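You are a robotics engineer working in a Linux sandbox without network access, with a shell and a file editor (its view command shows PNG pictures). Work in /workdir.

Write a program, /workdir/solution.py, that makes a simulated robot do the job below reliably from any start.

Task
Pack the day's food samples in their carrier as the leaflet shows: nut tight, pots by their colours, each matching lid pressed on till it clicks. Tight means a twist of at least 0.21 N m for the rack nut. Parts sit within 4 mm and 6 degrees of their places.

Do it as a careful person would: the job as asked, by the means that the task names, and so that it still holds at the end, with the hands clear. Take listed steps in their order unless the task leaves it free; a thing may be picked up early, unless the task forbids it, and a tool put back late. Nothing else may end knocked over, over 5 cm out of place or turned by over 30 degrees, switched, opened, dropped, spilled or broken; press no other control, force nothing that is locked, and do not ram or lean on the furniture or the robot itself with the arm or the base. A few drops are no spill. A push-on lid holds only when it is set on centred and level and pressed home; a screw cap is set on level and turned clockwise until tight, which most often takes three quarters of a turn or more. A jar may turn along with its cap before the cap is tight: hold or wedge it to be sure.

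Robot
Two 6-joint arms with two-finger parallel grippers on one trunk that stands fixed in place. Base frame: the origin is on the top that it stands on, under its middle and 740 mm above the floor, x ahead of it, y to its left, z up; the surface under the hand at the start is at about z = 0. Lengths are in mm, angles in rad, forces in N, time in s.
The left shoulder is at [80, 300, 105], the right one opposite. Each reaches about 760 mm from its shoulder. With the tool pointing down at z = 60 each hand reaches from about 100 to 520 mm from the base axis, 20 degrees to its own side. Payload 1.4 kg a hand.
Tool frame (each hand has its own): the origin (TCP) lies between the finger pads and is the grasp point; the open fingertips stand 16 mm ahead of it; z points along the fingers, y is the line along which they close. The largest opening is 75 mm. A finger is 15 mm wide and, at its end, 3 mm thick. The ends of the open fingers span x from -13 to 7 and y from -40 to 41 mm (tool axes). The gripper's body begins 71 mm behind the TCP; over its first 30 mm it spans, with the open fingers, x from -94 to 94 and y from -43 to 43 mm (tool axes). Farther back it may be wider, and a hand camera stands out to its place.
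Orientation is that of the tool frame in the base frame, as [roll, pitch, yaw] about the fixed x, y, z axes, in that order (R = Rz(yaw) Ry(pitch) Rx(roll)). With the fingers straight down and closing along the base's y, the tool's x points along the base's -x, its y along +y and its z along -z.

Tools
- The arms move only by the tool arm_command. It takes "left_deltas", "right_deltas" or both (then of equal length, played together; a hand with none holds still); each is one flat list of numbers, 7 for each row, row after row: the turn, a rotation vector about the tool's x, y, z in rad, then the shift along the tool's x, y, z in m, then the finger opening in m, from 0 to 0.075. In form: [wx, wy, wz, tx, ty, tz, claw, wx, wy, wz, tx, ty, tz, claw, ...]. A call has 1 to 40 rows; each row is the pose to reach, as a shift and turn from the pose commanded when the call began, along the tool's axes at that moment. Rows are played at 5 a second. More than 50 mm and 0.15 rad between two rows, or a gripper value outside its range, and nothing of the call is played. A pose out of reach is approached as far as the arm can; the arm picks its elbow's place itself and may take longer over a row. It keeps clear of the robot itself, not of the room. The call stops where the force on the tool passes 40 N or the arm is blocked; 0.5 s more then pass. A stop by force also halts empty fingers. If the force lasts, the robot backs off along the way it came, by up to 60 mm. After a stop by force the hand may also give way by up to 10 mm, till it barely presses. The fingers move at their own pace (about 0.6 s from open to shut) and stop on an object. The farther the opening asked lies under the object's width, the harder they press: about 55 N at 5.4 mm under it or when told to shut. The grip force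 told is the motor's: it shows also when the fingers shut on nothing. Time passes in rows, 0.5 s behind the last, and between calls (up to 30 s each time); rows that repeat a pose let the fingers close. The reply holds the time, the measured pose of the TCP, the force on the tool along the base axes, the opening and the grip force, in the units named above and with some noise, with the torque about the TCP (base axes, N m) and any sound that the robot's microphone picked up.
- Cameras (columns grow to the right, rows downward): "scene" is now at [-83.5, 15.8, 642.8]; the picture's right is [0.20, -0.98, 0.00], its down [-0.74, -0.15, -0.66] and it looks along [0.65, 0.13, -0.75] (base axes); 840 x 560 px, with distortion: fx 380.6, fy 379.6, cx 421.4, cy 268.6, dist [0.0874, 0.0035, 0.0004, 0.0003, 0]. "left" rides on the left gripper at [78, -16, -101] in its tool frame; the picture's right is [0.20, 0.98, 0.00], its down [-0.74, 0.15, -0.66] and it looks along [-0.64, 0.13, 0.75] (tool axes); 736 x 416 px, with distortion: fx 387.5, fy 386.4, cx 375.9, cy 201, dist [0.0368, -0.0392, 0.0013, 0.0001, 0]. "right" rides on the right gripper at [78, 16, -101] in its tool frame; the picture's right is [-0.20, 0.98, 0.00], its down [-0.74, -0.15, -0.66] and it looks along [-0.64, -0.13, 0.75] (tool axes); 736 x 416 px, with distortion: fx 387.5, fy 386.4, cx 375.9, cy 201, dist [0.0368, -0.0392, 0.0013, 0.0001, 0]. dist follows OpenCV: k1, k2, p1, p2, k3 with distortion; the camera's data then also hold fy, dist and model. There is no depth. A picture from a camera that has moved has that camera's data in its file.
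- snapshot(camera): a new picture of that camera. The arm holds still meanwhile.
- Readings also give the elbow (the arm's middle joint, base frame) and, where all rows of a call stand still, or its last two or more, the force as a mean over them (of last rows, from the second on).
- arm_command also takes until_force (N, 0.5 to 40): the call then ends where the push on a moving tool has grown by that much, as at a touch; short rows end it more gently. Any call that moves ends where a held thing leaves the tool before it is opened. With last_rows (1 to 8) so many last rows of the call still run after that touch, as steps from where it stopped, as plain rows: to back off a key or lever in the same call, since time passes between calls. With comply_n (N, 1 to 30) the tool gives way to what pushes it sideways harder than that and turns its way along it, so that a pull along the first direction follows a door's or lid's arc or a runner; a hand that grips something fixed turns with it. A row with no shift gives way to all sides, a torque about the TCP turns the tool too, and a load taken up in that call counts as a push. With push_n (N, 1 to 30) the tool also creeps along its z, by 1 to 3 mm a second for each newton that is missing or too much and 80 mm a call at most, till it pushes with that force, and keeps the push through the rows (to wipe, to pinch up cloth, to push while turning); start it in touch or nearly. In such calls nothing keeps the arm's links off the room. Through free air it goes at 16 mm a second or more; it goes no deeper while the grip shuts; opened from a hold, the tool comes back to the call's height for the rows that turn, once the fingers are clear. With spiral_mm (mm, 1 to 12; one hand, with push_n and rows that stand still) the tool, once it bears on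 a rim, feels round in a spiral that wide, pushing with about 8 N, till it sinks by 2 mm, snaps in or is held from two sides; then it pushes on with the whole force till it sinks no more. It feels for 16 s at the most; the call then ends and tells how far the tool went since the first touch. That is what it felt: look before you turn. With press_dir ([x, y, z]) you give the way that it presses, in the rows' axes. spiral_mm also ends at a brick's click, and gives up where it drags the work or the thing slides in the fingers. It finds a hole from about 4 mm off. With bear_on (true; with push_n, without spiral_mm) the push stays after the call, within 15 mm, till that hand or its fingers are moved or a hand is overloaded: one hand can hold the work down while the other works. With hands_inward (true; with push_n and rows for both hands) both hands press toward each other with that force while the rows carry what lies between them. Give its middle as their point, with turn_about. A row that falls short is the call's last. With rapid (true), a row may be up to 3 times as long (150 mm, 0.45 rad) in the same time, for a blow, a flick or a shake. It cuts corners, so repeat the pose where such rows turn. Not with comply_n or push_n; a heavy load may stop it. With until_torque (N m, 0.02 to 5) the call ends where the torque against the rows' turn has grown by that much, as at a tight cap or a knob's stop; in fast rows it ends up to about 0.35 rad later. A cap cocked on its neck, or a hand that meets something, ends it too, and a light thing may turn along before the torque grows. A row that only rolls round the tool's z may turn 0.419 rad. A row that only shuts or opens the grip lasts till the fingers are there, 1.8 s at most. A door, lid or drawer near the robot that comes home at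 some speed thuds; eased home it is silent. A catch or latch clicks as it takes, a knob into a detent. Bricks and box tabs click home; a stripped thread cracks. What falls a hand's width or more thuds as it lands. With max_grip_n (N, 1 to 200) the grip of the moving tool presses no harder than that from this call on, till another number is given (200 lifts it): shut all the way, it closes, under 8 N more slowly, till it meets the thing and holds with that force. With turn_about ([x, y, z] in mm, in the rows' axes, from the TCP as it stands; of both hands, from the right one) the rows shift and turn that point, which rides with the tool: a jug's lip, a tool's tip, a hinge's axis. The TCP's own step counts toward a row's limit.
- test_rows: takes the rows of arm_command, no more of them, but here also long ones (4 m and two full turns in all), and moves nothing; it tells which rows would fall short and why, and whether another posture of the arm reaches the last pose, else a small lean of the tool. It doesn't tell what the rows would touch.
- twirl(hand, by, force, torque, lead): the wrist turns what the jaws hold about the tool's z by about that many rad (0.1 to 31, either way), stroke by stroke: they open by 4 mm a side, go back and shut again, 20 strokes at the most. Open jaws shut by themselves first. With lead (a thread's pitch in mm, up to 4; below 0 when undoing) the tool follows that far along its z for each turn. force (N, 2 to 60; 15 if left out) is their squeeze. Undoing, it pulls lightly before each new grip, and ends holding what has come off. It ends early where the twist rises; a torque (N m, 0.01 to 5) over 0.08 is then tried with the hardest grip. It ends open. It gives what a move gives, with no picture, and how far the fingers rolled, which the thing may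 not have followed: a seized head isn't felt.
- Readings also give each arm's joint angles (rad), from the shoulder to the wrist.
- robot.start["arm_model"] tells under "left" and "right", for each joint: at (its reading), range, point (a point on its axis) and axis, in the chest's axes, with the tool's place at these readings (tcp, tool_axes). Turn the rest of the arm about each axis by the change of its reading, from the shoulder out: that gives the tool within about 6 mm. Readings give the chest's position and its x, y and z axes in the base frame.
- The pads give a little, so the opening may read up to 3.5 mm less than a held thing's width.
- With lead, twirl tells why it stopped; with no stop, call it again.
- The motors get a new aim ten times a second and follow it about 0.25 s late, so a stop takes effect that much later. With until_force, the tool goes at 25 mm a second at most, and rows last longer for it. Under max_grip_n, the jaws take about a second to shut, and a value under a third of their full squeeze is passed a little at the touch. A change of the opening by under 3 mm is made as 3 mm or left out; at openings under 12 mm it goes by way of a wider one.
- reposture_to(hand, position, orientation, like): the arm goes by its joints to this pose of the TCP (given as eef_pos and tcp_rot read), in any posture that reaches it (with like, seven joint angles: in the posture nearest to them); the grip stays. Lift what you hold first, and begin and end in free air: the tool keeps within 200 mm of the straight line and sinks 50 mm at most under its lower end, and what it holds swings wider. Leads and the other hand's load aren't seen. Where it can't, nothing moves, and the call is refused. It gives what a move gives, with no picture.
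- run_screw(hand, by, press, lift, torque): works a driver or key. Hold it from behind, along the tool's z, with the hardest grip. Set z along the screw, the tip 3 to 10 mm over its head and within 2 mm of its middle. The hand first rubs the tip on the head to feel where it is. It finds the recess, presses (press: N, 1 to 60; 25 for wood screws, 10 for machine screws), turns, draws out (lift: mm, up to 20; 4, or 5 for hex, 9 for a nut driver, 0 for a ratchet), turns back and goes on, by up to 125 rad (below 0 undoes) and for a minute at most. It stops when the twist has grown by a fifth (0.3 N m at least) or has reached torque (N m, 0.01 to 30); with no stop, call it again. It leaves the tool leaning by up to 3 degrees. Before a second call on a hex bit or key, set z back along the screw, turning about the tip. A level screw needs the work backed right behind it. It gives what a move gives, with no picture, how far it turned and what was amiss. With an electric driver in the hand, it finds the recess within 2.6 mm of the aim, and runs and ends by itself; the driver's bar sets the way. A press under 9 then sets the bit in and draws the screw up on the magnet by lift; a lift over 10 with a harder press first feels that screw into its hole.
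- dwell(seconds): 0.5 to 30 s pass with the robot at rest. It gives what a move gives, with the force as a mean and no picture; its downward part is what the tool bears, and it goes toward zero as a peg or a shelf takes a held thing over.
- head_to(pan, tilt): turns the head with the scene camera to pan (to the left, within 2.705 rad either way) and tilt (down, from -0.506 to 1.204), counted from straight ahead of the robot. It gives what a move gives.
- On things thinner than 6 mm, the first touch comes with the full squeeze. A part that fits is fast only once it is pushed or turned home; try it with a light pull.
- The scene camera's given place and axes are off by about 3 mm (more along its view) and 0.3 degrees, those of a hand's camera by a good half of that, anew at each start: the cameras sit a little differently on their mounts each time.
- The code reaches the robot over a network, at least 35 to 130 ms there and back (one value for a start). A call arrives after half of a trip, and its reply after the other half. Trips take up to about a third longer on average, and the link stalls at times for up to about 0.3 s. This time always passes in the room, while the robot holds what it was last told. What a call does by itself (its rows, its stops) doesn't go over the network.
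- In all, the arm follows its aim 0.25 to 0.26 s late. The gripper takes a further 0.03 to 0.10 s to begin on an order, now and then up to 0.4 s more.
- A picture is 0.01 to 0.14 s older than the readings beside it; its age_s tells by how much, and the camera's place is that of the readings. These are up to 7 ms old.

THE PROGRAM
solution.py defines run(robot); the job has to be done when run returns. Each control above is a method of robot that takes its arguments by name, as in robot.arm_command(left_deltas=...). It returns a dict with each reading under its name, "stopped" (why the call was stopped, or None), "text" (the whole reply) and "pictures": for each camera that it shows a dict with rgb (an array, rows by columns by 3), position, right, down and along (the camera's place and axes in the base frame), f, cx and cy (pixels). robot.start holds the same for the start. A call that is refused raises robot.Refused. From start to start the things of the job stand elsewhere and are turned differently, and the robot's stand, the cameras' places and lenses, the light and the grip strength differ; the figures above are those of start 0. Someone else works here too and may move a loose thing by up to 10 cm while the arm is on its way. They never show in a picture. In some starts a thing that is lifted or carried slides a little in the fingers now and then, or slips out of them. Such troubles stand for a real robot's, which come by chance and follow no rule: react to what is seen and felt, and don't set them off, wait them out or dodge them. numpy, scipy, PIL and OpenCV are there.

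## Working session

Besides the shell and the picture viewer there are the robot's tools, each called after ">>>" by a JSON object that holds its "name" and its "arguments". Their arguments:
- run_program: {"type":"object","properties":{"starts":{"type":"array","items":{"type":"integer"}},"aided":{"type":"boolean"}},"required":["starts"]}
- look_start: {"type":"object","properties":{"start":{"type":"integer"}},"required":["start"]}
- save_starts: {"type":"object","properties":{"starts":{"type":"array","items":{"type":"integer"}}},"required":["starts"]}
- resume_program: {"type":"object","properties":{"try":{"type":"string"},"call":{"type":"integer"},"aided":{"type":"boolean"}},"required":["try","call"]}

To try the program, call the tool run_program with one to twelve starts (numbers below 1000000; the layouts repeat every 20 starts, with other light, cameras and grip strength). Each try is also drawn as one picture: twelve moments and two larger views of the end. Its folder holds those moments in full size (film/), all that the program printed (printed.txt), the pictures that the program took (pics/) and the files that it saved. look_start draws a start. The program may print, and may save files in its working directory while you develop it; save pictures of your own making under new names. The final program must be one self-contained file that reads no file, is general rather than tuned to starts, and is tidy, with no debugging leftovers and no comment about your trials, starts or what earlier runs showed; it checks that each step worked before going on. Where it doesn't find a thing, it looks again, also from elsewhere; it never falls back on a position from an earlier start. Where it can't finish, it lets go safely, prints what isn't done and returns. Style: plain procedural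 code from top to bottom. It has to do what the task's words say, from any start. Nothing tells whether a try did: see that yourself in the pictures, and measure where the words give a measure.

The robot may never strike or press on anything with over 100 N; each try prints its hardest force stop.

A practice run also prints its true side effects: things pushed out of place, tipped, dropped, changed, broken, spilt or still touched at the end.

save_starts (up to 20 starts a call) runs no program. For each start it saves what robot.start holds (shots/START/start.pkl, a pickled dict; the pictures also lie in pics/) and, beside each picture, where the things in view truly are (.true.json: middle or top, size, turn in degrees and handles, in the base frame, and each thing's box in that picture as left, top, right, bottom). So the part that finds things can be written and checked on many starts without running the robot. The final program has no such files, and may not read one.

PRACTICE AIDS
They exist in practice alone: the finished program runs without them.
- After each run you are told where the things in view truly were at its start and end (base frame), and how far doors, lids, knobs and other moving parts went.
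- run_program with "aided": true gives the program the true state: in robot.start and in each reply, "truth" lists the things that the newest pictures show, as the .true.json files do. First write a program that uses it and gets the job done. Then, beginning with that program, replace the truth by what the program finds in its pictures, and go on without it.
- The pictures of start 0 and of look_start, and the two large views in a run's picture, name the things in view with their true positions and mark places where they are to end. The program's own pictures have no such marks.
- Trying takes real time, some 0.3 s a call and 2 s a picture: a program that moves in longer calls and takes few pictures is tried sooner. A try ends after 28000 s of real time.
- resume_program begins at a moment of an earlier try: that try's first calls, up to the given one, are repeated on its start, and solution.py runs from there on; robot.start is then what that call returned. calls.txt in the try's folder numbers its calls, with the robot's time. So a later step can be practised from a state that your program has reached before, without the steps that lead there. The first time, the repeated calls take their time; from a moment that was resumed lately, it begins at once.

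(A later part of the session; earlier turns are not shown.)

>>> {"name": "run_program", "arguments": {"starts": [120,121,122,123,124,125,126,127,128,129,130,131]}}

```text
start 120: the program ran to its end; ended at 1183 s after 463 calls; force stops 0; side effects: none; picture: runs/035_start120/film.png
truly, at the start (base frame, mm): sample carrier middle [282.0, 60.0, 53.0], turned -82.0 degrees; cold pack middle [253.0, 309.0, 15.0], turned -92.0 degrees; cold pack middle [325.0, 306.0, 15.0], turned -92.0 degrees; pot rack middle [441.0, 311.0, 33.0], turned 85.0 degrees; lentil sample pot middle [381.0, -260.0, 37.0], turned -92.0 degrees; omelette sample pot middle [254.0, -176.0, 37.0], turned -92.0 degrees; salad sample pot middle [384.0, -180.0, 37.0], turned -92.0 degrees; custard sample pot middle [251.0, -256.0, 37.0], turned -92.0 degrees; rack nut middle [237.0, -108.0, 11.0], turned -100.0 degrees; red pot lid middle [320.0, -138.0, 10.0], turned -92.0 degrees; blue pot lid middle [455.0, -133.0, 10.0], turned -92.0 degrees; green pot lid middle [451.0, -263.0, 10.0], turned -92.0 degrees; yellow pot lid middle [317.0, -223.0, 10.0], turned -92.0 degrees; cold pack tray middle [365.0, 305.0, 6.0], turned -92.0 degrees; sample pot tray middle [358.0, -189.0, 5.0], turned -92.0 degrees; red napkin middle [323.0, -445.0, 25.0], its own corners [[270.0, -353.0, 6.0], [270.0, -498.0, 7.0], [350.0, -537.0, 49.0], [384.0, -357.0, 6.0]], 35% lying open
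truly, at the end (base frame, mm): sample carrier middle [282.0, 61.0, 53.0], turned -82.0 degrees; cold pack middle [322.0, 66.0, 21.0], turned 98.0 degrees; cold pack middle [242.0, 54.0, 21.0], turned 98.0 degrees; pot rack middle [281.0, 61.0, 71.0], turned 98.0 degrees; lentil sample pot middle [315.0, 112.0, 65.0], turned -36.0 degrees; omelette sample pot middle [328.0, 20.0, 65.0], turned -131.0 degrees; salad sample pot middle [235.0, 101.0, 65.0], turned -19.0 degrees; custard sample pot middle [249.0, 10.0, 65.0], turned -57.0 degrees; rack nut middle [282.0, 61.0, 98.0], turned -10.0 degrees; red pot lid middle [315.0, 112.0, 97.0], turned -87.0 degrees; blue pot lid middle [328.0, 20.0, 97.0], turned -54.0 degrees; green pot lid middle [235.0, 101.0, 97.0], turned -67.0 degrees; yellow pot lid middle [249.0, 10.0, 97.0], turned -52.0 degrees; red napkin middle [323.0, -445.0, 25.0], its own corners [[270.0, -353.0, 6.0], [270.0, -498.0, 7.0], [350.0, -537.0, 49.0], [384.0, -357.0, 6.0]], 35% lying open; cane basket middle [295.0, -428.0, 20.0], turned -90.0 degrees; teal t-shirt middle [457.0, 559.0, 48.0], its own corners (two of the hem, then the upper outer ends) [[466.0, 465.0, 8.0], [439.0, 569.0, 6.0], [586.0, 478.0, 16.0], [398.0, 490.0, 5.0]], the middle of its top edge [490.0, 669.0, 9.0], 12% lying open
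the cold pack 1 has moved
The carrier is packed.

start 121: the program ran to its end; ended at 1055 s after 426 calls; force stops 0; side effects: none; picture: runs/035_start121/film.png
truly, at the start (base frame, mm): sample carrier middle [279.0, 32.0, 53.0], turned -84.0 degrees; cold pack middle [171.0, 272.0, 15.0], turned -90.0 degrees; cold pack middle [243.0, 272.0, 15.0], turned -90.0 degrees; pot rack middle [353.0, 271.0, 33.0], turned -90.0 degrees; lentil sample pot middle [333.0, -289.0, 37.0], turned -88.0 degrees; omelette sample pot middle [200.0, -215.0, 37.0], turned -88.0 degrees; salad sample pot middle [330.0, -209.0, 37.0], turned -88.0 degrees; custard sample pot middle [203.0, -295.0, 37.0], turned -88.0 degrees; rack nut middle [212.0, -159.0, 11.0], turned 38.0 degrees; red pot lid middle [291.0, -143.0, 10.0], turned 170.0 degrees; blue pot lid middle [397.0, -156.0, 10.0], turned -88.0 degrees; green pot lid middle [420.0, -254.0, 10.0], turned 82.0 degrees; yellow pot lid middle [267.0, -257.0, 10.0], turned -88.0 degrees; cold pack tray middle [283.0, 271.0, 6.0], turned -90.0 degrees; sample pot tray middle [305.0, -220.0, 5.0], turned -88.0 degrees; teal t-shirt middle [407.0, 509.0, 48.0], its own corners (two of the hem, then the upper outer ends) [[416.0, 415.0, 8.0], [389.0, 519.0, 6.0], [536.0, 428.0, 16.0], [348.0, 440.0, 5.0]], the middle of its top edge [440.0, 619.0, 9.0], 12% lying open
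truly, at the end (base frame, mm): sample carrier middle [279.0, 32.0, 53.0], turned -84.0 degrees; cold pack middle [317.0, 35.0, 21.0], turned -84.0 degrees; cold pack middle [240.0, 26.0, 21.0], turned -84.0 degrees; pot rack middle [278.0, 31.0, 71.0], turned -84.0 degrees; lentil sample pot middle [312.0, 81.0, 65.0], turned 39.0 degrees; omelette sample pot middle [323.0, -10.0, 65.0], turned -158.0 degrees; salad sample pot middle [232.0, 74.0, 65.0], turned -3.0 degrees; custard sample pot middle [243.0, -20.0, 65.0], turned -8.0 degrees; rack nut middle [279.0, 32.0, 98.0], turned -32.0 degrees; red pot lid middle [312.0, 81.0, 97.0], turned 168.0 degrees; blue pot lid middle [323.0, -10.0, 97.0], turned -133.0 degrees; green pot lid middle [232.0, 74.0, 97.0], turned 143.0 degrees; yellow pot lid middle [243.0, -20.0, 97.0], turned -42.0 degrees; red napkin middle [273.0, -495.0, 25.0], its own corners [[220.0, -403.0, 6.0], [220.0, -548.0, 7.0], [300.0, -587.0, 49.0], [334.0, -407.0, 6.0]], 35% lying open; cane basket middle [245.0, -478.0, 20.0], turned -90.0 degrees; teal t-shirt middle [407.0, 509.0, 48.0], its own corners (two of the hem, then the upper outer ends) [[416.0, 415.0, 8.0], [389.0, 519.0, 6.0], [536.0, 428.0, 16.0], [348.0, 440.0, 5.0]], the middle of its top edge [440.0, 619.0, 9.0], 12% lying open
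the green pot has moved
The carrier is packed.

start 122: the program ran to its end; ended at 1185 s after 469 calls; force stops 0; side effects: none; picture: runs/035_start122/film.png
truly, at the start (base frame, mm): sample carrier middle [363.0, 102.0, 53.0], turned -3.0 degrees; cold pack middle [246.0, 349.0, 15.0], turned -83.0 degrees; cold pack middle [318.0, 357.0, 15.0], turned -83.0 degrees; pot rack middle [427.0, 370.0, 33.0], turned -83.0 degrees; lentil sample pot middle [375.0, -205.0, 37.0], turned -91.0 degrees; omelette sample pot middle [246.0, -122.0, 37.0], turned -91.0 degrees; salad sample pot middle [376.0, -125.0, 37.0], turned -91.0 degrees; custard sample pot middle [245.0, -201.0, 37.0], turned -91.0 degrees; rack nut middle [248.0, -57.0, 11.0], turned -91.0 degrees; red pot lid middle [312.0, -83.0, 10.0], turned -91.0 degrees; blue pot lid middle [470.0, -59.0, 10.0], turned -128.0 degrees; green pot lid middle [444.0, -206.0, 10.0], turned -91.0 degrees; yellow pot lid middle [310.0, -168.0, 10.0], turned -91.0 degrees; cold pack tray middle [358.0, 362.0, 6.0], turned -83.0 degrees; red napkin middle [323.0, -395.0, 25.0], its own corners [[270.0, -303.0, 6.0], [270.0, -448.0, 7.0], [350.0, -487.0, 49.0], [384.0, -307.0, 6.0]], 35% lying open; cane basket middle [295.0, -378.0, 20.0], turned -90.0 degrees
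truly, at the end (base frame, mm): sample carrier middle [363.0, 102.0, 53.0], turned -3.0 degrees; cold pack middle [367.0, 140.0, 21.0], turned -3.0 degrees; cold pack middle [361.0, 61.0, 21.0], turned 176.0 degrees; pot rack middle [362.0, 102.0, 71.0], turned 176.0 degrees; lentil sample pot middle [318.0, 145.0, 65.0], turned -28.0 degrees; omelette sample pot middle [410.0, 140.0, 65.0], turned -24.0 degrees; salad sample pot middle [314.0, 64.0, 65.0], turned -61.0 degrees; custard sample pot middle [407.0, 58.0, 65.0], turned -122.0 degrees; rack nut middle [363.0, 102.0, 98.0], turned -75.0 degrees; red pot lid middle [318.0, 145.0, 97.0], turned -96.0 degrees; blue pot lid middle [410.0, 140.0, 97.0], turned -88.0 degrees; green pot lid middle [314.0, 64.0, 97.0], turned 30.0 degrees; yellow pot lid middle [407.0, 58.0, 97.0], turned -63.0 degrees; red napkin middle [323.0, -395.0, 25.0], its own corners [[270.0, -303.0, 6.0], [270.0, -448.0, 7.0], [350.0, -487.0, 49.0], [384.0, -307.0, 6.0]], 35% lying open; cane basket middle [295.0, -378.0, 20.0], turned -90.0 degrees; cold pack tray middle [358.0, 362.0, 6.0], turned -83.0 degrees
The carrier is packed.

start 123: the program ran to its end; ended at 1082 s after 438 calls; force stops 0; side effects: none; picture: runs/035_start123/film.png
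truly, at the start (base frame, mm): sample carrier middle [235.0, 13.0, 53.0], turned 0.0 degrees; cold pack middle [203.0, 260.0, 15.0], turned -94.0 degrees; cold pack middle [275.0, 255.0, 15.0], turned -94.0 degrees; pot rack middle [385.0, 247.0, 33.0], turned -94.0 degrees; lentil sample pot middle [331.0, -302.0, 37.0], turned -96.0 degrees; omelette sample pot middle [211.0, -208.0, 37.0], turned -96.0 degrees; salad sample pot middle [340.0, -223.0, 37.0], turned -96.0 degrees; custard sample pot middle [202.0, -288.0, 37.0], turned -96.0 degrees; rack nut middle [218.0, -144.0, 11.0], turned -96.0 degrees; red pot lid middle [280.0, -176.0, 10.0], turned -96.0 degrees; blue pot lid middle [415.0, -181.0, 10.0], turned -96.0 degrees; green pot lid middle [420.0, -251.0, 10.0], turned 79.0 degrees; yellow pot lid middle [270.0, -260.0, 10.0], turned -96.0 degrees; cold pack tray middle [315.0, 252.0, 6.0], turned -94.0 degrees; sample pot tray middle [314.0, -230.0, 5.0], turned -96.0 degrees; teal t-shirt middle [407.0, 509.0, 48.0], its own corners (two of the hem, then the upper outer ends) [[416.0, 415.0, 8.0], [389.0, 519.0, 6.0], [536.0, 428.0, 16.0], [348.0, 440.0, 5.0]], the middle of its top edge [440.0, 619.0, 9.0], 12% lying open
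truly, at the end (base frame, mm): sample carrier middle [235.0, 13.0, 53.0], turned 0.0 degrees; cold pack middle [234.0, 52.0, 21.0], turned 0.0 degrees; cold pack middle [234.0, -27.0, 21.0], turned 0.0 degrees; pot rack middle [235.0, 13.0, 71.0], turned -180.0 degrees; lentil sample pot middle [190.0, 54.0, 65.0], turned -13.0 degrees; omelette sample pot middle [280.0, 53.0, 65.0], turned -65.0 degrees; salad sample pot middle [190.0, -28.0, 65.0], turned -73.0 degrees; custard sample pot middle [280.0, -27.0, 65.0], turned -100.0 degrees; rack nut middle [235.0, 13.0, 98.0], turned -101.0 degrees; red pot lid middle [190.0, 54.0, 97.0], turned -57.0 degrees; blue pot lid middle [280.0, 53.0, 97.0], turned -36.0 degrees; green pot lid middle [190.0, -28.0, 97.0], turned 137.0 degrees; yellow pot lid middle [280.0, -27.0, 97.0], turned -44.0 degrees; red napkin middle [273.0, -495.0, 25.0], its own corners [[220.0, -403.0, 6.0], [220.0, -548.0, 7.0], [300.0, -587.0, 49.0], [334.0, -407.0, 6.0]], 35% lying open; cane basket middle [245.0, -478.0, 20.0], turned -90.0 degrees; teal t-shirt middle [407.0, 509.0, 48.0], its own corners (two of the hem, then the upper outer ends) [[416.0, 415.0, 8.0], [389.0, 519.0, 6.0], [536.0, 428.0, 16.0], [348.0, 440.0, 5.0]], the middle of its top edge [440.0, 619.0, 9.0], 12% lying open
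The carrier is packed.

start 124: the program ran to its end; ended at 1052 s after 431 calls; force stops 0; side effects: none; picture: runs/035_start124/film.png
truly, at the start (base frame, mm): sample carrier middle [324.0, 18.0, 53.0], turned 82.0 degrees; cold pack middle [253.0, 260.0, 15.0], turned -89.0 degrees; cold pack middle [325.0, 261.0, 15.0], turned -89.0 degrees; pot rack middle [435.0, 263.0, 33.0], turned -89.0 degrees; lentil sample pot middle [386.0, -304.0, 37.0], turned -87.0 degrees; omelette sample pot middle [252.0, -231.0, 37.0], turned -87.0 degrees; salad sample pot middle [382.0, -224.0, 37.0], turned -87.0 degrees; custard sample pot middle [256.0, -311.0, 37.0], turned -87.0 degrees; rack nut middle [230.0, -149.0, 11.0], turned -115.0 degrees; red pot lid middle [315.0, -188.0, 10.0], turned -87.0 degrees; blue pot lid middle [449.0, -171.0, 10.0], turned -87.0 degrees; green pot lid middle [462.0, -250.0, 10.0], turned -24.0 degrees; yellow pot lid middle [319.0, -273.0, 10.0], turned -87.0 degrees; cold pack tray middle [365.0, 262.0, 6.0], turned -89.0 degrees; sample pot tray middle [357.0, -236.0, 5.0], turned -87.0 degrees; teal t-shirt middle [457.0, 509.0, 48.0], its own corners (two of the hem, then the upper outer ends) [[466.0, 415.0, 8.0], [439.0, 519.0, 6.0], [586.0, 428.0, 16.0], [398.0, 440.0, 5.0]], the middle of its top edge [490.0, 619.0, 9.0], 12% lying open
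truly, at the end (base frame, mm): sample carrier middle [324.0, 18.0, 53.0], turned 82.0 degrees; cold pack middle [284.0, 22.0, 21.0], turned -98.0 degrees; cold pack middle [365.0, 12.0, 21.0], turned 82.0 degrees; pot rack middle [324.0, 17.0, 71.0], turned -98.0 degrees; lentil sample pot middle [277.0, -22.0, 65.0], turned -32.0 degrees; omelette sample pot middle [290.0, 68.0, 65.0], turned -19.0 degrees; salad sample pot middle [356.0, -34.0, 65.0], turned -107.0 degrees; custard sample pot middle [369.0, 58.0, 65.0], turned -28.0 degrees; rack nut middle [324.0, 18.0, 98.0], turned -126.0 degrees; red pot lid middle [277.0, -22.0, 97.0], turned -44.0 degrees; blue pot lid middle [290.0, 68.0, 97.0], turned -59.0 degrees; green pot lid middle [356.0, -34.0, 97.0], turned 21.0 degrees; yellow pot lid middle [369.0, 58.0, 97.0], turned 1.0 degrees; cane basket middle [295.0, -478.0, 20.0], turned -90.0 degrees; red napkin middle [323.0, -495.0, 25.0], its own corners [[270.0, -403.0, 6.0], [270.0, -548.0, 7.0], [350.0, -587.0, 49.0], [384.0, -407.0, 6.0]], 35% lying open; teal t-shirt middle [457.0, 509.0, 48.0], its own corners (two of the hem, then the upper outer ends) [[466.0, 415.0, 8.0], [439.0, 519.0, 6.0], [586.0, 428.0, 16.0], [398.0, 440.0, 5.0]], the middle of its top edge [490.0, 619.0, 9.0], 12% lying open
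The carrier is packed.

start 125: the program ran to its end; ended at 1042 s after 414 calls; force stops 0; side effects: none; picture: runs/035_start125/film.png
truly, at the start (base frame, mm): sample carrier middle [258.0, 10.0, 53.0], turned -96.0 degrees; cold pack middle [186.0, 266.0, 15.0], turned -94.0 degrees; cold pack middle [258.0, 261.0, 15.0], turned -94.0 degrees; pot rack middle [367.0, 254.0, 33.0], turned -94.0 degrees; lentil sample pot middle [340.0, -300.0, 37.0], turned -90.0 degrees; omelette sample pot middle [210.0, -220.0, 37.0], turned -90.0 degrees; salad sample pot middle [340.0, -220.0, 37.0], turned -90.0 degrees; custard sample pot middle [210.0, -300.0, 37.0], turned -90.0 degrees; rack nut middle [210.0, -155.0, 11.0], turned -90.0 degrees; red pot lid middle [275.0, -180.0, 10.0], turned -90.0 degrees; blue pot lid middle [410.0, -170.0, 10.0], turned -90.0 degrees; green pot lid middle [410.0, -300.0, 10.0], turned -90.0 degrees; yellow pot lid middle [275.0, -265.0, 10.0], turned -90.0 degrees; cold pack tray middle [298.0, 259.0, 6.0], turned -94.0 degrees; sample pot tray middle [315.0, -230.0, 5.0], turned -90.0 degrees; teal t-shirt middle [407.0, 509.0, 48.0], its own corners (two of the hem, then the upper outer ends) [[416.0, 415.0, 8.0], [389.0, 519.0, 6.0], [536.0, 428.0, 16.0], [348.0, 440.0, 5.0]], the middle of its top edge [440.0, 619.0, 9.0], 12% lying open
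truly, at the end (base frame, mm): sample carrier middle [258.0, 10.0, 53.0], turned -96.0 degrees; cold pack middle [218.0, 13.0, 21.0], turned -96.0 degrees; cold pack middle [299.0, 7.0, 21.0], turned -96.0 degrees; pot rack middle [257.0, 10.0, 71.0], turned -96.0 degrees; lentil sample pot middle [302.0, 51.0, 65.0], turned -30.0 degrees; omelette sample pot middle [294.0, -40.0, 65.0], turned -122.0 degrees; salad sample pot middle [222.0, 59.0, 65.0], turned -25.0 degrees; custard sample pot middle [213.0, -31.0, 65.0], turned -24.0 degrees; rack nut middle [258.0, 10.0, 98.0], turned -149.0 degrees; red pot lid middle [302.0, 51.0, 97.0], turned -66.0 degrees; blue pot lid middle [294.0, -40.0, 97.0], turned -32.0 degrees; green pot lid middle [222.0, 59.0, 97.0], turned 60.0 degrees; yellow pot lid middle [213.0, -31.0, 97.0], turned -26.0 degrees; red napkin middle [273.0, -495.0, 25.0], its own corners [[220.0, -403.0, 6.0], [220.0, -548.0, 7.0], [300.0, -587.0, 49.0], [334.0, -407.0, 6.0]], 35% lying open; cane basket middle [245.0, -478.0, 20.0], turned -90.0 degrees; teal t-shirt middle [407.0, 509.0, 48.0], its own corners (two of the hem, then the upper outer ends) [[416.0, 415.0, 8.0], [389.0, 519.0, 6.0], [536.0, 428.0, 16.0], [348.0, 440.0, 5.0]], the middle of its top edge [440.0, 619.0, 9.0], 12% lying open
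The carrier is packed.

start 126: the program ran to its end; ended at 1104 s after 435 calls; force stops 0; side effects: none; picture: runs/035_start126/film.png
truly, at the start (base frame, mm): sample carrier middle [298.0, 24.0, 53.0], turned 170.0 degrees; cold pack middle [203.0, 270.0, 15.0], turned -90.0 degrees; cold pack middle [275.0, 270.0, 15.0], turned -90.0 degrees; pot rack middle [385.0, 270.0, 33.0], turned -90.0 degrees; lentil sample pot middle [340.0, -290.0, 37.0], turned -87.0 degrees; omelette sample pot middle [206.0, -218.0, 37.0], turned -87.0 degrees; salad sample pot middle [336.0, -210.0, 37.0], turned -87.0 degrees; custard sample pot middle [211.0, -297.0, 37.0], turned -87.0 degrees; rack nut middle [203.0, -153.0, 11.0], turned -87.0 degrees; red pot lid middle [269.0, -174.0, 10.0], turned -87.0 degrees; blue pot lid middle [426.0, -187.0, 10.0], turned 83.0 degrees; green pot lid middle [410.0, -286.0, 10.0], turned -87.0 degrees; yellow pot lid middle [274.0, -259.0, 10.0], turned -87.0 degrees; cold pack tray middle [315.0, 270.0, 6.0], turned -90.0 degrees; sample pot tray middle [312.0, -222.0, 5.0], turned -87.0 degrees; teal t-shirt middle [407.0, 509.0, 48.0], its own corners (two of the hem, then the upper outer ends) [[416.0, 415.0, 8.0], [389.0, 519.0, 6.0], [536.0, 428.0, 16.0], [348.0, 440.0, 5.0]], the middle of its top edge [440.0, 619.0, 9.0], 12% lying open
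truly, at the end (base frame, mm): sample carrier middle [298.0, 24.0, 53.0], turned 170.0 degrees; cold pack middle [304.0, 62.0, 21.0], turned -10.0 degrees; cold pack middle [291.0, -15.0, 21.0], turned -10.0 degrees; pot rack middle [297.0, 24.0, 71.0], turned 170.0 degrees; lentil sample pot middle [336.0, -25.0, 65.0], turned -77.0 degrees; omelette sample pot middle [245.0, -9.0, 65.0], turned -74.0 degrees; salad sample pot middle [349.0, 54.0, 65.0], turned -70.0 degrees; custard sample pot middle [259.0, 70.0, 65.0], turned 9.0 degrees; rack nut middle [298.0, 24.0, 98.0], turned -142.0 degrees; red pot lid middle [336.0, -25.0, 97.0], turned -86.0 degrees; blue pot lid middle [245.0, -9.0, 97.0], turned 151.0 degrees; green pot lid middle [349.0, 54.0, 97.0], turned 62.0 degrees; yellow pot lid middle [259.0, 70.0, 97.0], turned -15.0 degrees; red napkin middle [273.0, -495.0, 25.0], its own corners [[220.0, -403.0, 6.0], [220.0, -548.0, 7.0], [300.0, -587.0, 49.0], [334.0, -407.0, 6.0]], 35% lying open; cane basket middle [245.0, -478.0, 20.0], turned -90.0 degrees; teal t-shirt middle [407.0, 509.0, 48.0], its own corners (two of the hem, then the upper outer ends) [[416.0, 415.0, 8.0], [389.0, 519.0, 6.0], [536.0, 428.0, 16.0], [348.0, 440.0, 5.0]], the middle of its top edge [440.0, 619.0, 9.0], 12% lying open
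the cold pack 2 has gone
The carrier is packed.

start 127: the program ran to its end; ended at 1173 s after 471 calls; force stops 0; side effects: none; picture: runs/035_start127/film.png
truly, at the start (base frame, mm): sample carrier middle [338.0, -22.0, 53.0], turned -10.0 degrees; cold pack middle [229.0, 218.0, 15.0], turned -89.0 degrees; cold pack middle [301.0, 219.0, 15.0], turned -89.0 degrees; pot rack middle [411.0, 220.0, 33.0], turned -89.0 degrees; lentil sample pot middle [374.0, -348.0, 37.0], turned -90.0 degrees; omelette sample pot middle [244.0, -269.0, 37.0], turned -90.0 degrees; salad sample pot middle [374.0, -268.0, 37.0], turned -90.0 degrees; custard sample pot middle [244.0, -349.0, 37.0], turned -90.0 degrees; rack nut middle [252.0, -186.0, 11.0], turned -117.0 degrees; red pot lid middle [309.0, -228.0, 10.0], turned -90.0 degrees; blue pot lid middle [413.0, -199.0, 10.0], turned 173.0 degrees; green pot lid middle [459.0, -339.0, 10.0], turned 127.0 degrees; yellow pot lid middle [309.0, -313.0, 10.0], turned -90.0 degrees; sample pot tray middle [349.0, -278.0, 5.0], turned -90.0 degrees; cold pack tray middle [341.0, 219.0, 6.0], turned -89.0 degrees; teal t-shirt middle [457.0, 459.0, 48.0], its own corners (two of the hem, then the upper outer ends) [[466.0, 365.0, 8.0], [439.0, 469.0, 6.0], [586.0, 378.0, 16.0], [398.0, 390.0, 5.0]], the middle of its top edge [490.0, 569.0, 9.0], 12% lying open
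truly, at the end (base frame, mm): sample carrier middle [338.0, -22.0, 53.0], turned -10.0 degrees; cold pack middle [331.0, -61.0, 21.0], turned 170.0 degrees; cold pack middle [344.0, 17.0, 21.0], turned -10.0 degrees; pot rack middle [337.0, -22.0, 71.0], turned 170.0 degrees; lentil sample pot middle [298.0, 24.0, 65.0], turned -4.0 degrees; omelette sample pot middle [390.0, 9.0, 65.0], turned -47.0 degrees; salad sample pot middle [286.0, -54.0, 65.0], turned -57.0 degrees; custard sample pot middle [376.0, -71.0, 65.0], turned -82.0 degrees; rack nut middle [338.0, -22.0, 98.0], turned -33.0 degrees; red pot lid middle [298.0, 24.0, 97.0], turned -52.0 degrees; blue pot lid middle [390.0, 9.0, 97.0], turned 140.0 degrees; green pot lid middle [286.0, -54.0, 97.0], turned -167.0 degrees; yellow pot lid middle [376.0, -71.0, 97.0], turned -43.0 degrees; cane basket middle [295.0, -528.0, 20.0], turned -90.0 degrees; red napkin middle [323.0, -545.0, 25.0], its own corners [[270.0, -453.0, 6.0], [270.0, -598.0, 7.0], [350.0, -637.0, 49.0], [384.0, -457.0, 6.0]], 35% lying open; teal t-shirt middle [457.0, 459.0, 48.0], its own corners (two of the hem, then the upper outer ends) [[466.0, 365.0, 8.0], [439.0, 469.0, 6.0], [586.0, 378.0, 16.0], [398.0, 390.0, 5.0]], the middle of its top edge [490.0, 569.0, 9.0], 12% lying open
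The carrier is packed.

start 128: the program ran to its end; ended at 1033 s after 413 calls; force stops 0; side effects: none; picture: runs/035_start128/film.png
truly, at the start (base frame, mm): sample carrier middle [268.0, 24.0, 53.0], turned -102.0 degrees; cold pack middle [203.0, 270.0, 15.0], turned -90.0 degrees; cold pack middle [275.0, 270.0, 15.0], turned -90.0 degrees; pot rack middle [385.0, 270.0, 33.0], turned -90.0 degrees; lentil sample pot middle [340.0, -300.0, 37.0], turned -90.0 degrees; omelette sample pot middle [210.0, -220.0, 37.0], turned -90.0 degrees; salad sample pot middle [340.0, -220.0, 37.0], turned -90.0 degrees; custard sample pot middle [210.0, -300.0, 37.0], turned -90.0 degrees; rack nut middle [210.0, -155.0, 11.0], turned -90.0 degrees; red pot lid middle [275.0, -180.0, 10.0], turned -90.0 degrees; blue pot lid middle [430.0, -184.0, 10.0], turned -179.0 degrees; green pot lid middle [410.0, -300.0, 10.0], turned -90.0 degrees; yellow pot lid middle [275.0, -265.0, 10.0], turned -90.0 degrees; cold pack tray middle [315.0, 270.0, 6.0], turned -90.0 degrees; sample pot tray middle [315.0, -230.0, 5.0], turned -90.0 degrees; teal t-shirt middle [407.0, 509.0, 48.0], its own corners (two of the hem, then the upper outer ends) [[416.0, 415.0, 8.0], [389.0, 519.0, 6.0], [536.0, 428.0, 16.0], [348.0, 440.0, 5.0]], the middle of its top edge [440.0, 619.0, 9.0], 12% lying open
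truly, at the end (base frame, mm): sample carrier middle [268.0, 24.0, 53.0], turned -102.0 degrees; cold pack middle [229.0, 31.0, 21.0], turned -102.0 degrees; cold pack middle [307.0, 16.0, 21.0], turned -102.0 degrees; pot rack middle [268.0, 24.0, 71.0], turned -102.0 degrees; lentil sample pot middle [316.0, 60.0, 65.0], turned -36.0 degrees; omelette sample pot middle [297.0, -30.0, 65.0], turned -123.0 degrees; salad sample pot middle [238.0, 76.0, 65.0], turned -64.0 degrees; custard sample pot middle [220.0, -13.0, 65.0], turned -12.0 degrees; rack nut middle [268.0, 24.0, 98.0], turned -131.0 degrees; red pot lid middle [316.0, 60.0, 97.0], turned -83.0 degrees; blue pot lid middle [297.0, -30.0, 97.0], turned -109.0 degrees; green pot lid middle [238.0, 76.0, 97.0], turned -29.0 degrees; yellow pot lid middle [220.0, -13.0, 97.0], turned -35.0 degrees; red napkin middle [273.0, -495.0, 25.0], its own corners [[220.0, -403.0, 6.0], [220.0, -548.0, 7.0], [300.0, -587.0, 49.0], [334.0, -407.0, 6.0]], 35% lying open; cane basket middle [245.0, -478.0, 20.0], turned -90.0 degrees; teal t-shirt middle [407.0, 509.0, 48.0], its own corners (two of the hem, then the upper outer ends) [[416.0, 415.0, 8.0], [389.0, 519.0, 6.0], [536.0, 428.0, 16.0], [348.0, 440.0, 5.0]], the middle of its top edge [440.0, 619.0, 9.0], 12% lying open
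the green lid has moved
The carrier is packed.

start 129: the program ran to its end; ended at 1058 s after 437 calls; force stops 0; side effects: none; picture: runs/035_start129/film.png
truly, at the start (base frame, mm): sample carrier middle [276.0, 4.0, 53.0], turned -86.0 degrees; cold pack middle [195.0, 254.0, 15.0], turned -93.0 degrees; cold pack middle [267.0, 251.0, 15.0], turned -93.0 degrees; pot rack middle [377.0, 245.0, 33.0], turned -93.0 degrees; lentil sample pot middle [340.0, -300.0, 37.0], turned -90.0 degrees; omelette sample pot middle [210.0, -220.0, 37.0], turned -90.0 degrees; salad sample pot middle [340.0, -220.0, 37.0], turned -90.0 degrees; custard sample pot middle [210.0, -300.0, 37.0], turned -90.0 degrees; rack nut middle [207.0, -137.0, 11.0], turned -32.0 degrees; red pot lid middle [275.0, -180.0, 10.0], turned -90.0 degrees; blue pot lid middle [424.0, -193.0, 10.0], turned 22.0 degrees; green pot lid middle [410.0, -300.0, 10.0], turned -90.0 degrees; yellow pot lid middle [275.0, -265.0, 10.0], turned -90.0 degrees; cold pack tray middle [307.0, 249.0, 6.0], turned -93.0 degrees; sample pot tray middle [315.0, -230.0, 5.0], turned -90.0 degrees; teal t-shirt middle [407.0, 509.0, 48.0], its own corners (two of the hem, then the upper outer ends) [[416.0, 415.0, 8.0], [389.0, 519.0, 6.0], [536.0, 428.0, 16.0], [348.0, 440.0, 5.0]], the middle of its top edge [440.0, 619.0, 9.0], 12% lying open
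truly, at the end (base frame, mm): sample carrier middle [276.0, 4.0, 53.0], turned -86.0 degrees; cold pack middle [237.0, -1.0, 21.0], turned -86.0 degrees; cold pack middle [317.0, 5.0, 21.0], turned -85.0 degrees; pot rack middle [276.0, 3.0, 71.0], turned -86.0 degrees; lentil sample pot middle [313.0, 51.0, 65.0], turned -36.0 degrees; omelette sample pot middle [319.0, -39.0, 65.0], turned 17.0 degrees; salad sample pot middle [232.0, 45.0, 65.0], turned -12.0 degrees; custard sample pot middle [240.0, -46.0, 65.0], turned -29.0 degrees; rack nut middle [276.0, 4.0, 98.0], turned -20.0 degrees; red pot lid middle [313.0, 51.0, 97.0], turned -62.0 degrees; blue pot lid middle [319.0, -39.0, 97.0], turned 10.0 degrees; green pot lid middle [232.0, 45.0, 97.0], turned 128.0 degrees; yellow pot lid middle [240.0, -46.0, 97.0], turned 13.0 degrees; red napkin middle [273.0, -495.0, 25.0], its own corners [[220.0, -403.0, 6.0], [220.0, -548.0, 7.0], [300.0, -587.0, 49.0], [334.0, -407.0, 6.0]], 35% lying open; cane basket middle [245.0, -478.0, 20.0], turned -90.0 degrees; teal t-shirt middle [407.0, 509.0, 48.0], its own corners (two of the hem, then the upper outer ends) [[416.0, 415.0, 8.0], [389.0, 519.0, 6.0], [536.0, 428.0, 16.0], [348.0, 440.0, 5.0]], the middle of its top edge [440.0, 619.0, 9.0], 12% lying open
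The carrier is packed.

start 130: the program ran to its end; ended at 1230 s after 461 calls; force stops 0; side effects: none; picture: runs/035_start130/film.png
truly, at the start (base frame, mm): sample carrier middle [245.0, 7.0, 53.0], turned -87.0 degrees; cold pack middle [203.0, 270.0, 15.0], turned -90.0 degrees; cold pack middle [275.0, 270.0, 15.0], turned -90.0 degrees; pot rack middle [385.0, 270.0, 33.0], turned -90.0 degrees; lentil sample pot middle [340.0, -300.0, 37.0], turned -90.0 degrees; omelette sample pot middle [210.0, -220.0, 37.0], turned -90.0 degrees; salad sample pot middle [340.0, -220.0, 37.0], turned -90.0 degrees; custard sample pot middle [210.0, -300.0, 37.0], turned -90.0 degrees; rack nut middle [193.0, -154.0, 11.0], turned 8.0 degrees; red pot lid middle [275.0, -180.0, 10.0], turned -90.0 degrees; blue pot lid middle [418.0, -197.0, 10.0], turned 17.0 degrees; green pot lid middle [410.0, -300.0, 10.0], turned -90.0 degrees; yellow pot lid middle [275.0, -265.0, 10.0], turned -90.0 degrees; cold pack tray middle [315.0, 270.0, 6.0], turned -90.0 degrees; sample pot tray middle [315.0, -230.0, 5.0], turned -90.0 degrees; teal t-shirt middle [407.0, 509.0, 48.0], its own corners (two of the hem, then the upper outer ends) [[416.0, 415.0, 8.0], [389.0, 519.0, 6.0], [536.0, 428.0, 16.0], [348.0, 440.0, 5.0]], the middle of its top edge [440.0, 619.0, 9.0], 12% lying open
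truly, at the end (base frame, mm): sample carrier middle [245.0, 7.0, 53.0], turned -87.0 degrees; cold pack middle [285.0, 10.0, 21.0], turned -86.0 degrees; cold pack middle [207.0, 6.0, 21.0], turned -87.0 degrees; pot rack middle [246.0, 7.0, 71.0], turned 94.0 degrees; lentil sample pot middle [284.0, 55.0, 65.0], turned -33.0 degrees; omelette sample pot middle [289.0, -37.0, 65.0], turned -141.0 degrees; salad sample pot middle [204.0, 50.0, 65.0], turned -34.0 degrees; custard sample pot middle [209.0, -42.0, 65.0], turned -8.0 degrees; rack nut middle [245.0, 7.0, 98.0], turned 27.0 degrees; red pot lid middle [284.0, 55.0, 97.0], turned -33.0 degrees; blue pot lid middle [289.0, -37.0, 97.0], turned 71.0 degrees; green pot lid middle [204.0, 50.0, 97.0], turned 42.0 degrees; yellow pot lid middle [209.0, -42.0, 97.0], turned -37.0 degrees; red napkin middle [273.0, -495.0, 25.0], its own corners [[220.0, -403.0, 6.0], [220.0, -548.0, 7.0], [300.0, -587.0, 49.0], [334.0, -407.0, 6.0]], 35% lying open; cane basket middle [245.0, -478.0, 20.0], turned -90.0 degrees; teal t-shirt middle [407.0, 509.0, 48.0], its own corners (two of the hem, then the upper outer ends) [[416.0, 415.0, 8.0], [389.0, 519.0, 6.0], [536.0, 428.0, 16.0], [348.0, 440.0, 5.0]], the middle of its top edge [440.0, 619.0, 9.0], 12% lying open
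stopped in row 11 (left hand): the held thing left the tool; the commanded pose is now the measured one
the cold pack 2 slipped out
stopped in row 12 (left hand): the held thing left the tool; the commanded pose is now the measured one
the rack slipped out
The carrier is packed.

start 131: the program ran to its end; ended at 528 s after 210 calls; force stops 0; side effects: pot rack is still touched; rack nut is still touched; picture: runs/035_start131/film.png
truly, at the start (base frame, mm): sample carrier middle [299.0, 122.0, 53.0], turned 89.0 degrees; cold pack middle [248.0, 368.0, 15.0], turned -88.0 degrees; cold pack middle [320.0, 370.0, 15.0], turned -88.0 degrees; pot rack middle [430.0, 374.0, 33.0], turned -88.0 degrees; lentil sample pot middle [375.0, -189.0, 37.0], turned -88.0 degrees; omelette sample pot middle [243.0, -114.0, 37.0], turned -88.0 degrees; salad sample pot middle [373.0, -109.0, 37.0], turned -88.0 degrees; custard sample pot middle [246.0, -194.0, 37.0], turned -88.0 degrees; rack nut middle [229.0, -59.0, 11.0], turned 3.0 degrees; red pot lid middle [306.0, -71.0, 10.0], turned -88.0 degrees; blue pot lid middle [441.0, -56.0, 10.0], turned -88.0 degrees; green pot lid middle [445.0, -186.0, 10.0], turned -88.0 degrees; yellow pot lid middle [309.0, -156.0, 10.0], turned -88.0 degrees; cold pack tray middle [360.0, 372.0, 6.0], turned -88.0 degrees; red napkin middle [323.0, -395.0, 25.0], its own corners [[270.0, -303.0, 6.0], [270.0, -448.0, 7.0], [350.0, -487.0, 49.0], [384.0, -307.0, 6.0]], 35% lying open; cane basket middle [295.0, -378.0, 20.0], turned -90.0 degrees
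truly, at the end (base frame, mm): sample carrier middle [237.0, 43.0, 53.0], turned 98.0 degrees; cold pack middle [197.0, 36.0, 21.0], turned -82.0 degrees; cold pack middle [276.0, 47.0, 21.0], turned -82.0 degrees; pot rack middle [237.0, 44.0, 71.0], turned -82.0 degrees; lentil sample pot middle [383.0, -219.0, 37.0], turned -82.0 degrees; omelette sample pot middle [243.0, -157.0, 37.0], turned -82.0 degrees; salad sample pot middle [372.0, -140.0, 37.0], turned -82.0 degrees; custard sample pot middle [254.0, -237.0, 37.0], turned -82.0 degrees; rack nut middle [237.0, 43.0, 105.0], turned 13.0 degrees; red pot lid middle [302.0, -109.0, 10.0], turned -82.0 degrees; blue pot lid middle [434.0, -80.0, 10.0], turned -82.0 degrees; green pot lid middle [453.0, -209.0, 10.0], turned -82.0 degrees; yellow pot lid middle [314.0, -193.0, 10.0], turned -82.0 degrees; red napkin middle [328.0, -404.0, 24.0], its own corners [[272.0, -313.0, 6.0], [276.0, -458.0, 7.0], [357.0, -495.0, 49.0], [386.0, -311.0, 6.0]], 35% lying open; cane basket middle [299.0, -388.0, 20.0], turned -89.0 degrees; sample pot tray middle [349.0, -153.0, 5.0], turned -82.0 degrees
the cold pack 2 has moved
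the nut will not go home
something is in the way
stopped in row 17 (left hand): the arm was blocked; the commanded pose is now the measured one
stopped in row 16 (left hand): the arm was blocked; the commanded pose is now the measured one
stopped in row 16 (left hand): the arm was blocked; the commanded pose is now the measured one
stopped in row 15 (left hand): the arm was blocked; the commanded pose is now the measured one
stopped in row 14 (left hand): the arm was blocked; the commanded pose is now the measured one
stopped in row 12 (left hand): the arm was blocked; the commanded pose is now the measured one
stopped in row 13 (left hand): the arm was blocked; the commanded pose is now the measured one
Not done: the nut, the pots, the lids, clearing the left hand (stopped in row 15 (left hand): the arm was blocked (hand on something outside); the commanded pose is now the measured one)
```

View /workdir/runs/035_start131/film.png

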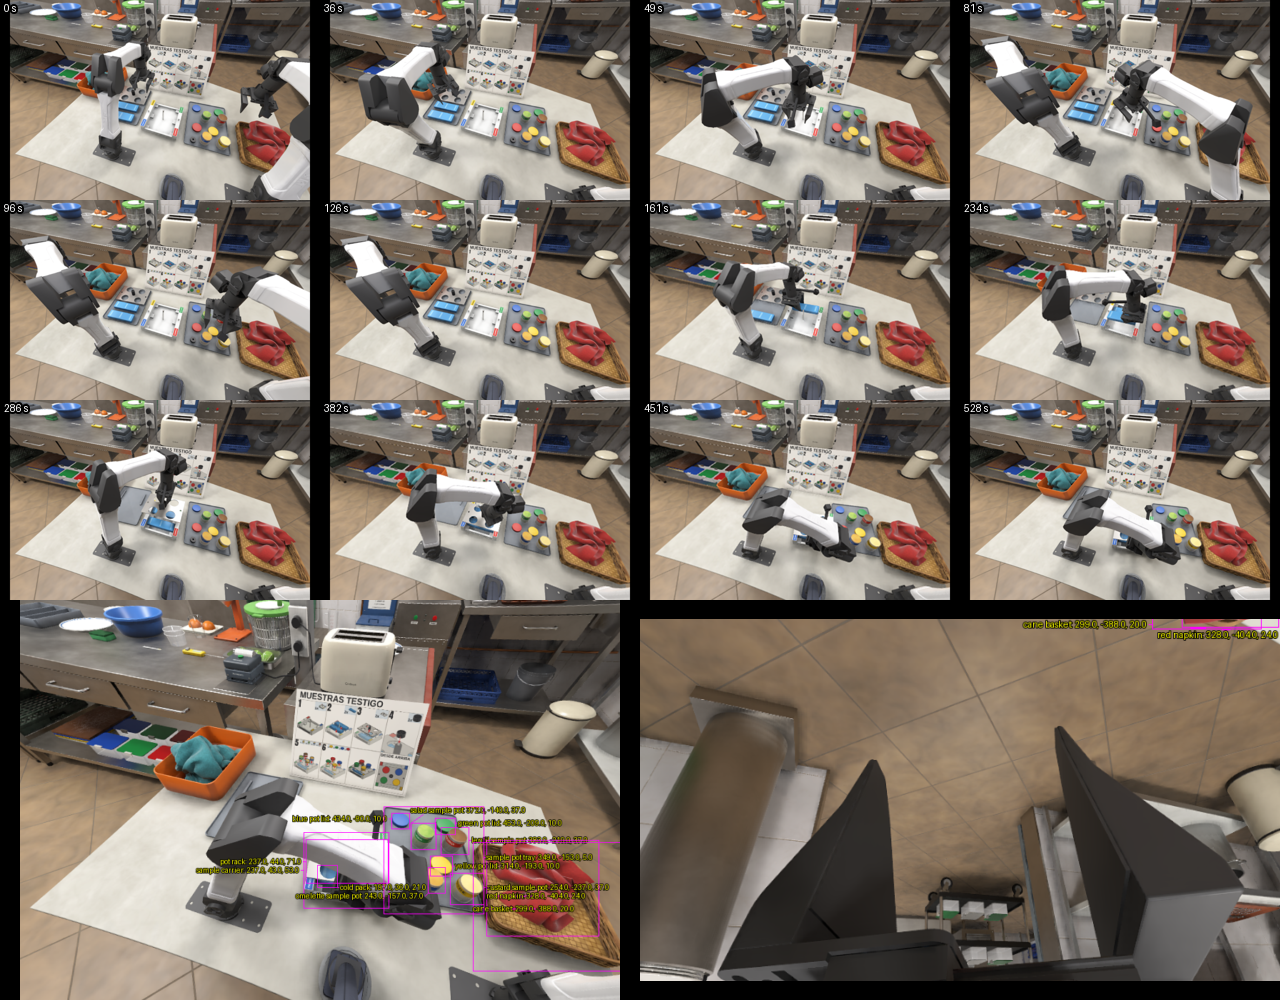

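```bash
cd /workdir; ls runs/035_start131 runs/035_start131/film; cat runs/035_start131/printed.txt; sed -n 120,215p runs/035_start131/calls.txt | cut -c1-220
```

```text
runs/035_start131:
calls.txt
film
film.png
pics
printed.txt
solution.py

runs/035_start131/film:
00_0s.png
01_36s.png
02_49s.png
03_81s.png
04_96s.png
05_126s.png
06_161s.png
07_234s.png
08_286s.png
09_382s.png
10_451s.png
11_528s.png
the cold pack 2 has moved
the nut will not go home
something is in the way
stopped in row 17 (left hand): the arm was blocked; the commanded pose is now the measured one
stopped in row 16 (left hand): the arm was blocked; the commanded pose is now the measured one
stopped in row 16 (left hand): the arm was blocked; the commanded pose is now the measured one
stopped in row 15 (left hand): the arm was blocked; the commanded pose is now the measured one
stopped in row 14 (left hand): the arm was blocked; the commanded pose is now the measured one
stopped in row 12 (left hand): the arm was blocked; the commanded pose is now the measured one
stopped in row 13 (left hand): the arm was blocked; the commanded pose is now the measured one
Not done: the nut, the pots, the lids, clearing the left hand (stopped in row 15 (left hand): the arm was blocked (hand on something outside); the commanded pose is now the measured one)
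120 315.9 s arm_command
121 317.7 s arm_command
122 318.5 s arm_command
123 320.1 s arm_command
124 322.4 s arm_command
125 322.5 s snapshot
126 322.9 s snapshot
127 332.9 s arm_command
128 337.3 s arm_command
129 337.4 s snapshot
130 340.8 s arm_command
131 340.9 s snapshot
132 345.7 s arm_command
133 345.8 s snapshot
134 348.1 s arm_command
135 353.8 s arm_command
136 353.8 s snapshot
137 357.3 s arm_command
138 357.4 s snapshot
139 360.9 s arm_command
140 361.0 s snapshot
141 365.5 s arm_command
142 369.3 s arm_command
143 371.3 s arm_command
144 375.1 s arm_command
145 376.9 s arm_command
146 378.9 s arm_command
147 379.0 s snapshot
148 382.4 s arm_command
149 382.5 s snapshot
150 386.1 s arm_command
151 386.2 s snapshot
152 390.6 s arm_command
153 394.4 s arm_command
154 396.2 s arm_command
155 400.0 s arm_command
156 401.8 s arm_command
157 403.9 s arm_command
158 403.9 s snapshot
159 407.4 s arm_command
160 407.4 s snapshot
161 411.0 s arm_command
162 411.1 s snapshot
163 415.4 s arm_command
164 419.2 s arm_command
165 421.0 s arm_command
166 424.8 s arm_command
167 426.7 s arm_command
168 428.5 s arm_command
169 434.9 s arm_command
170 434.9 s snapshot
171 439.4 s arm_command
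172 442.0 s arm_command
173 446.5 s arm_command
174 446.6 s snapshot
175 451.0 s arm_command
176 452.9 s arm_command
177 457.4 s arm_command
178 458.3 s reposture_to
179 458.4 s snapshot
180 462.6 s arm_command
181 464.4 s arm_command
182 468.6 s arm_command
183 469.4 s reposture_to
184 469.5 s snapshot
185 473.6 s arm_command
186 475.6 s arm_command
187 479.9 s arm_command
188 480.8 s reposture_to
189 480.8 s snapshot
190 484.9 s arm_command
191 486.9 s arm_command
192 491.1 s arm_command
193 491.9 s reposture_to
194 492.0 s snapshot
195 495.8 s arm_command
196 497.8 s arm_command
197 502.1 s arm_command
198 502.9 s reposture_to
199 503.0 s snapshot
200 506.3 s arm_command
201 508.3 s arm_command
202 512.5 s arm_command
203 513.3 s reposture_to
204 513.4 s snapshot
205 516.9 s arm_command
206 518.9 s arm_command
207 523.0 s arm_command
208 523.7 s reposture_to
209 523.8 s snapshot
210 527.8 s arm_command
```

```bash
cd /workdir; ls runs/035_start131/pics | tr '\n' ' ' | cut -c1-3000; cat dev/wrap.py | head -120
```

```text
000_left.json 000_left.png 000_right.json 000_right.png 000_scene.json 000_scene.png 006_scene.json 006_scene.png 010_left.json 010_left.png 011_scene.json 011_scene.png 014_left.json 014_left.png 015_scene.json 015_scene.png 018_left.json 018_left.png 019_scene.json 019_scene.png 022_left.json 022_left.png 023_scene.json 023_scene.png 026_left.json 026_left.png 027_scene.json 027_scene.png 035_right.json 035_right.png 036_scene.json 036_scene.png 039_right.json 039_right.png 040_scene.json 040_scene.png 043_right.json 043_right.png 044_scene.json 044_scene.png 047_right.json 047_right.png 048_scene.json 048_scene.png 051_right.json 051_right.png 052_scene.json 052_scene.png 056_scene.json 056_scene.png 059_left.json 059_left.png 061_left.json 061_left.png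 064_left.json 064_left.png 068_left.json 068_left.png 070_left.json 070_left.png 072_left.json 072_left.png 075_left.json 075_left.png 077_left.json 077_left.png 086_left.json 086_left.png 087_scene.json 087_scene.png 091_left.json 091_left.png 093_scene.json 093_scene.png 095_left.json 095_left.png 098_left.json 098_left.png 100_left.json 100_left.png 102_left.json 102_left.png 106_left.json 106_left.png 108_left.json 108_left.png 110_left.json 110_left.png 119_left.json 119_left.png 120_scene.json 120_scene.png 123_left.json 123_left.png 126_left.json 126_left.png 128_left.json 128_left.png 131_scene.json 131_scene.png 132_left.json 132_left.png 134_left.json 134_left.png 136_left.json 136_left.png 151_left.json 151_left.png 152_scene.json 152_scene.png 155_left.json 155_left.png 158_left.json 158_left.png 160_left.json 160_left.png 163_left.json 163_left.png 165_left.json 165_left.png 168_left.json 168_left.png 175_left.json 175_left.png 178_left.json 178_left.png 180_left.json 180_left.png 188_left.json 188_left.png 190_left.json 190_left.png 192_left.json 192_left.png 201_left.json 201_left.png 205_left.json 205_left.png 211_left.json 211_left.png 216_left.json 216_left.png 222_left.json 222_left.png 227_left.json 227_left.png 233_left.json 233_left.png 238_left.json 238_left.png 243_left.json 243_left.png 


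# ======================= DEV ONLY =======================
import pickle as _pk, time as _tm, traceback as _tb, os as _os
np.set_printoptions(precision=2, suppress=True, linewidth=220)
_print=print
def print(*a,**k):
    k.pop('file',None)
    with open('dev.txt','a') as f: _print(*a,file=f,**k)
def _err(): print(_tb.format_exc());_print(_tb.format_exc()[-700:])
_FOOD={'lentil':'red','omelette':'blue','salad':'green','custard':'yellow'}
class _Proxy:
    def __init__(s, robot, n=0): s.r=robot; s.start=robot.start; s.Refused=robot.Refused; s.n=n; s.truth=robot.start.get('truth'); s.clock=0; s.log=[]
    def __getattr__(s, name):
        def call(**k):
            r=getattr(s.r,name)(**k); s.n+=1; s.clock=r.get('clock',s.clock)
            if r.get('truth'): s.truth=r['truth']
            s.log.append((s.n,name,k,{a:b for a,b in r.items() if a not in('pictures',)}))
            extra=[l for l in r['text'].split('\n') if l.strip() and not any(l.startswith(p) for p in('clock','left_','right_','chest','head pan','left joints allow','right joints allow','stops so far'))]
            if name not in('snapshot','test_rows') and (extra or r.get('stopped')): print('   [%d %s t=%.0f]'%(s.n,name,s.clock),r.get('stopped'),'|',' / '.join(extra)[:400])
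            return r
        return call
def _state():
    return _pk.dumps({k:v for k,v in vars(world).items() if k!='robot'})
def checkpoint(tag=''):
    open('state_%03d.pkl'%world.robot.n,'wb').write(_state()); print('== checkpoint',world.robot.n,tag,'t=%.0f'%world.robot.clock,'cpu %.0f'%_tm.process_time())
_follow,_look,_develop=follow,look,develop
_fits=[]
_match=match
def match(view,thing,T,cov):
    f=_match(view,thing,T,cov); _fits.append(f); return f
def follow(view,thing):
    _fits.clear(); T0=relate(thing,view.camera)[0]; r=_follow(view,thing)
    if r is not None:
        f=max([f for f in _fits if f] or [None],key=lambda f:f.merit if f else 0); d=twist_of(inv(T0)@relate(thing,view.camera)[0])
        view.note=getattr(view,'note',[])+['%s%s %.2f/%.1f %.1f,%.1f'%('' if r else '!!',''.join(w[0] if i<len(thing.name.split())-1 else w for i,w in enumerate(thing.name.split())),f.merit if f else 0,f.share if f else 0,norm(d[:3]),norm(d[3:5 if thing.kind in('pot','lid','nut') else 6])/DEG)]
    return r
def develop(camera,picture):
    _pk.dump((_state(),camera.name,{k:v for k,v in picture.items() if k!='rgb'}),open('look_%03d.pkl'%world.robot.n,'wb'))
    return _develop(camera,picture)
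_take_in=take_in
def take_in(v):
    v=_take_in(v); print('  look %d %s:'%(world.robot.n,v.camera.name),' | '.join(getattr(v,'note',[]))); return v
def truth_of(thing):
    best=None
    for t in world.robot.truth or []:
        n=t['name'];nm={'sample carrier':'carrier','pot rack':'rack','rack nut':'nut','cold pack':'cold pack'}.get(n)
        if n.endswith('sample pot'): nm=_FOOD[n.split()[0]]+' pot'
        if n.endswith('pot lid'): nm=n.split()[0]+' lid'
        if nm and thing.name.startswith(nm) and (best is None or norm(t['centre'][:2]-where(thing)[:2,3])<norm(best['centre'][:2]-where(thing)[:2,3])): best=t
    return best and {k:best[k] for k in('centre','yaw','tilt','foot_top_z')}
def resume_from(robot,path):
    vars(world).clear(); vars(world).update(_pk.load(open(path,'rb'))); vars(world).setdefault('failures',[]); world.robot=robot; robot.n=int(path[-7:-4])
def finish(robot):
    _pk.dump(robot.log,open('log.pkl','wb')); print('END calls',robot.n,'t',robot.clock,'cpu %.0f'%_tm.process_time())
```

```bash
cd /workdir; python - <<'E'
from PIL import Image, ImageDraw
ns=[163,165,168,175,178,180,188,190,192,201,205,211]
W,H=490,277
m=Image.new('RGB',(W*3,H*4))
for i,n in enumerate(ns):
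    im=Image.open(f'runs/035_start131/pics/{n:03d}_left.png').resize((W,H)); ImageDraw.Draw(im).text((3,3),str(n),fill='red')
    m.paste(im,((i%3)*W,(i//3)*H))
m.save('v/m.png')
E
cat runs/035_start131/pics/165_left.json
```

```text
{"position": [308.1, 150.6, 257.9], "right": [0.81, -0.5826, 0.0662], "down": [-0.5735, -0.7638, 0.296], "along": [-0.1219, -0.2778, -0.9529], "f": 387.5, "cx": 375.9, "cy": 201.0, "fy": 386.4, "dist": [0.0368, -0.0392, 0.0013, 0.0001, 0], "model": "radial", "age_s": 0.088}
```

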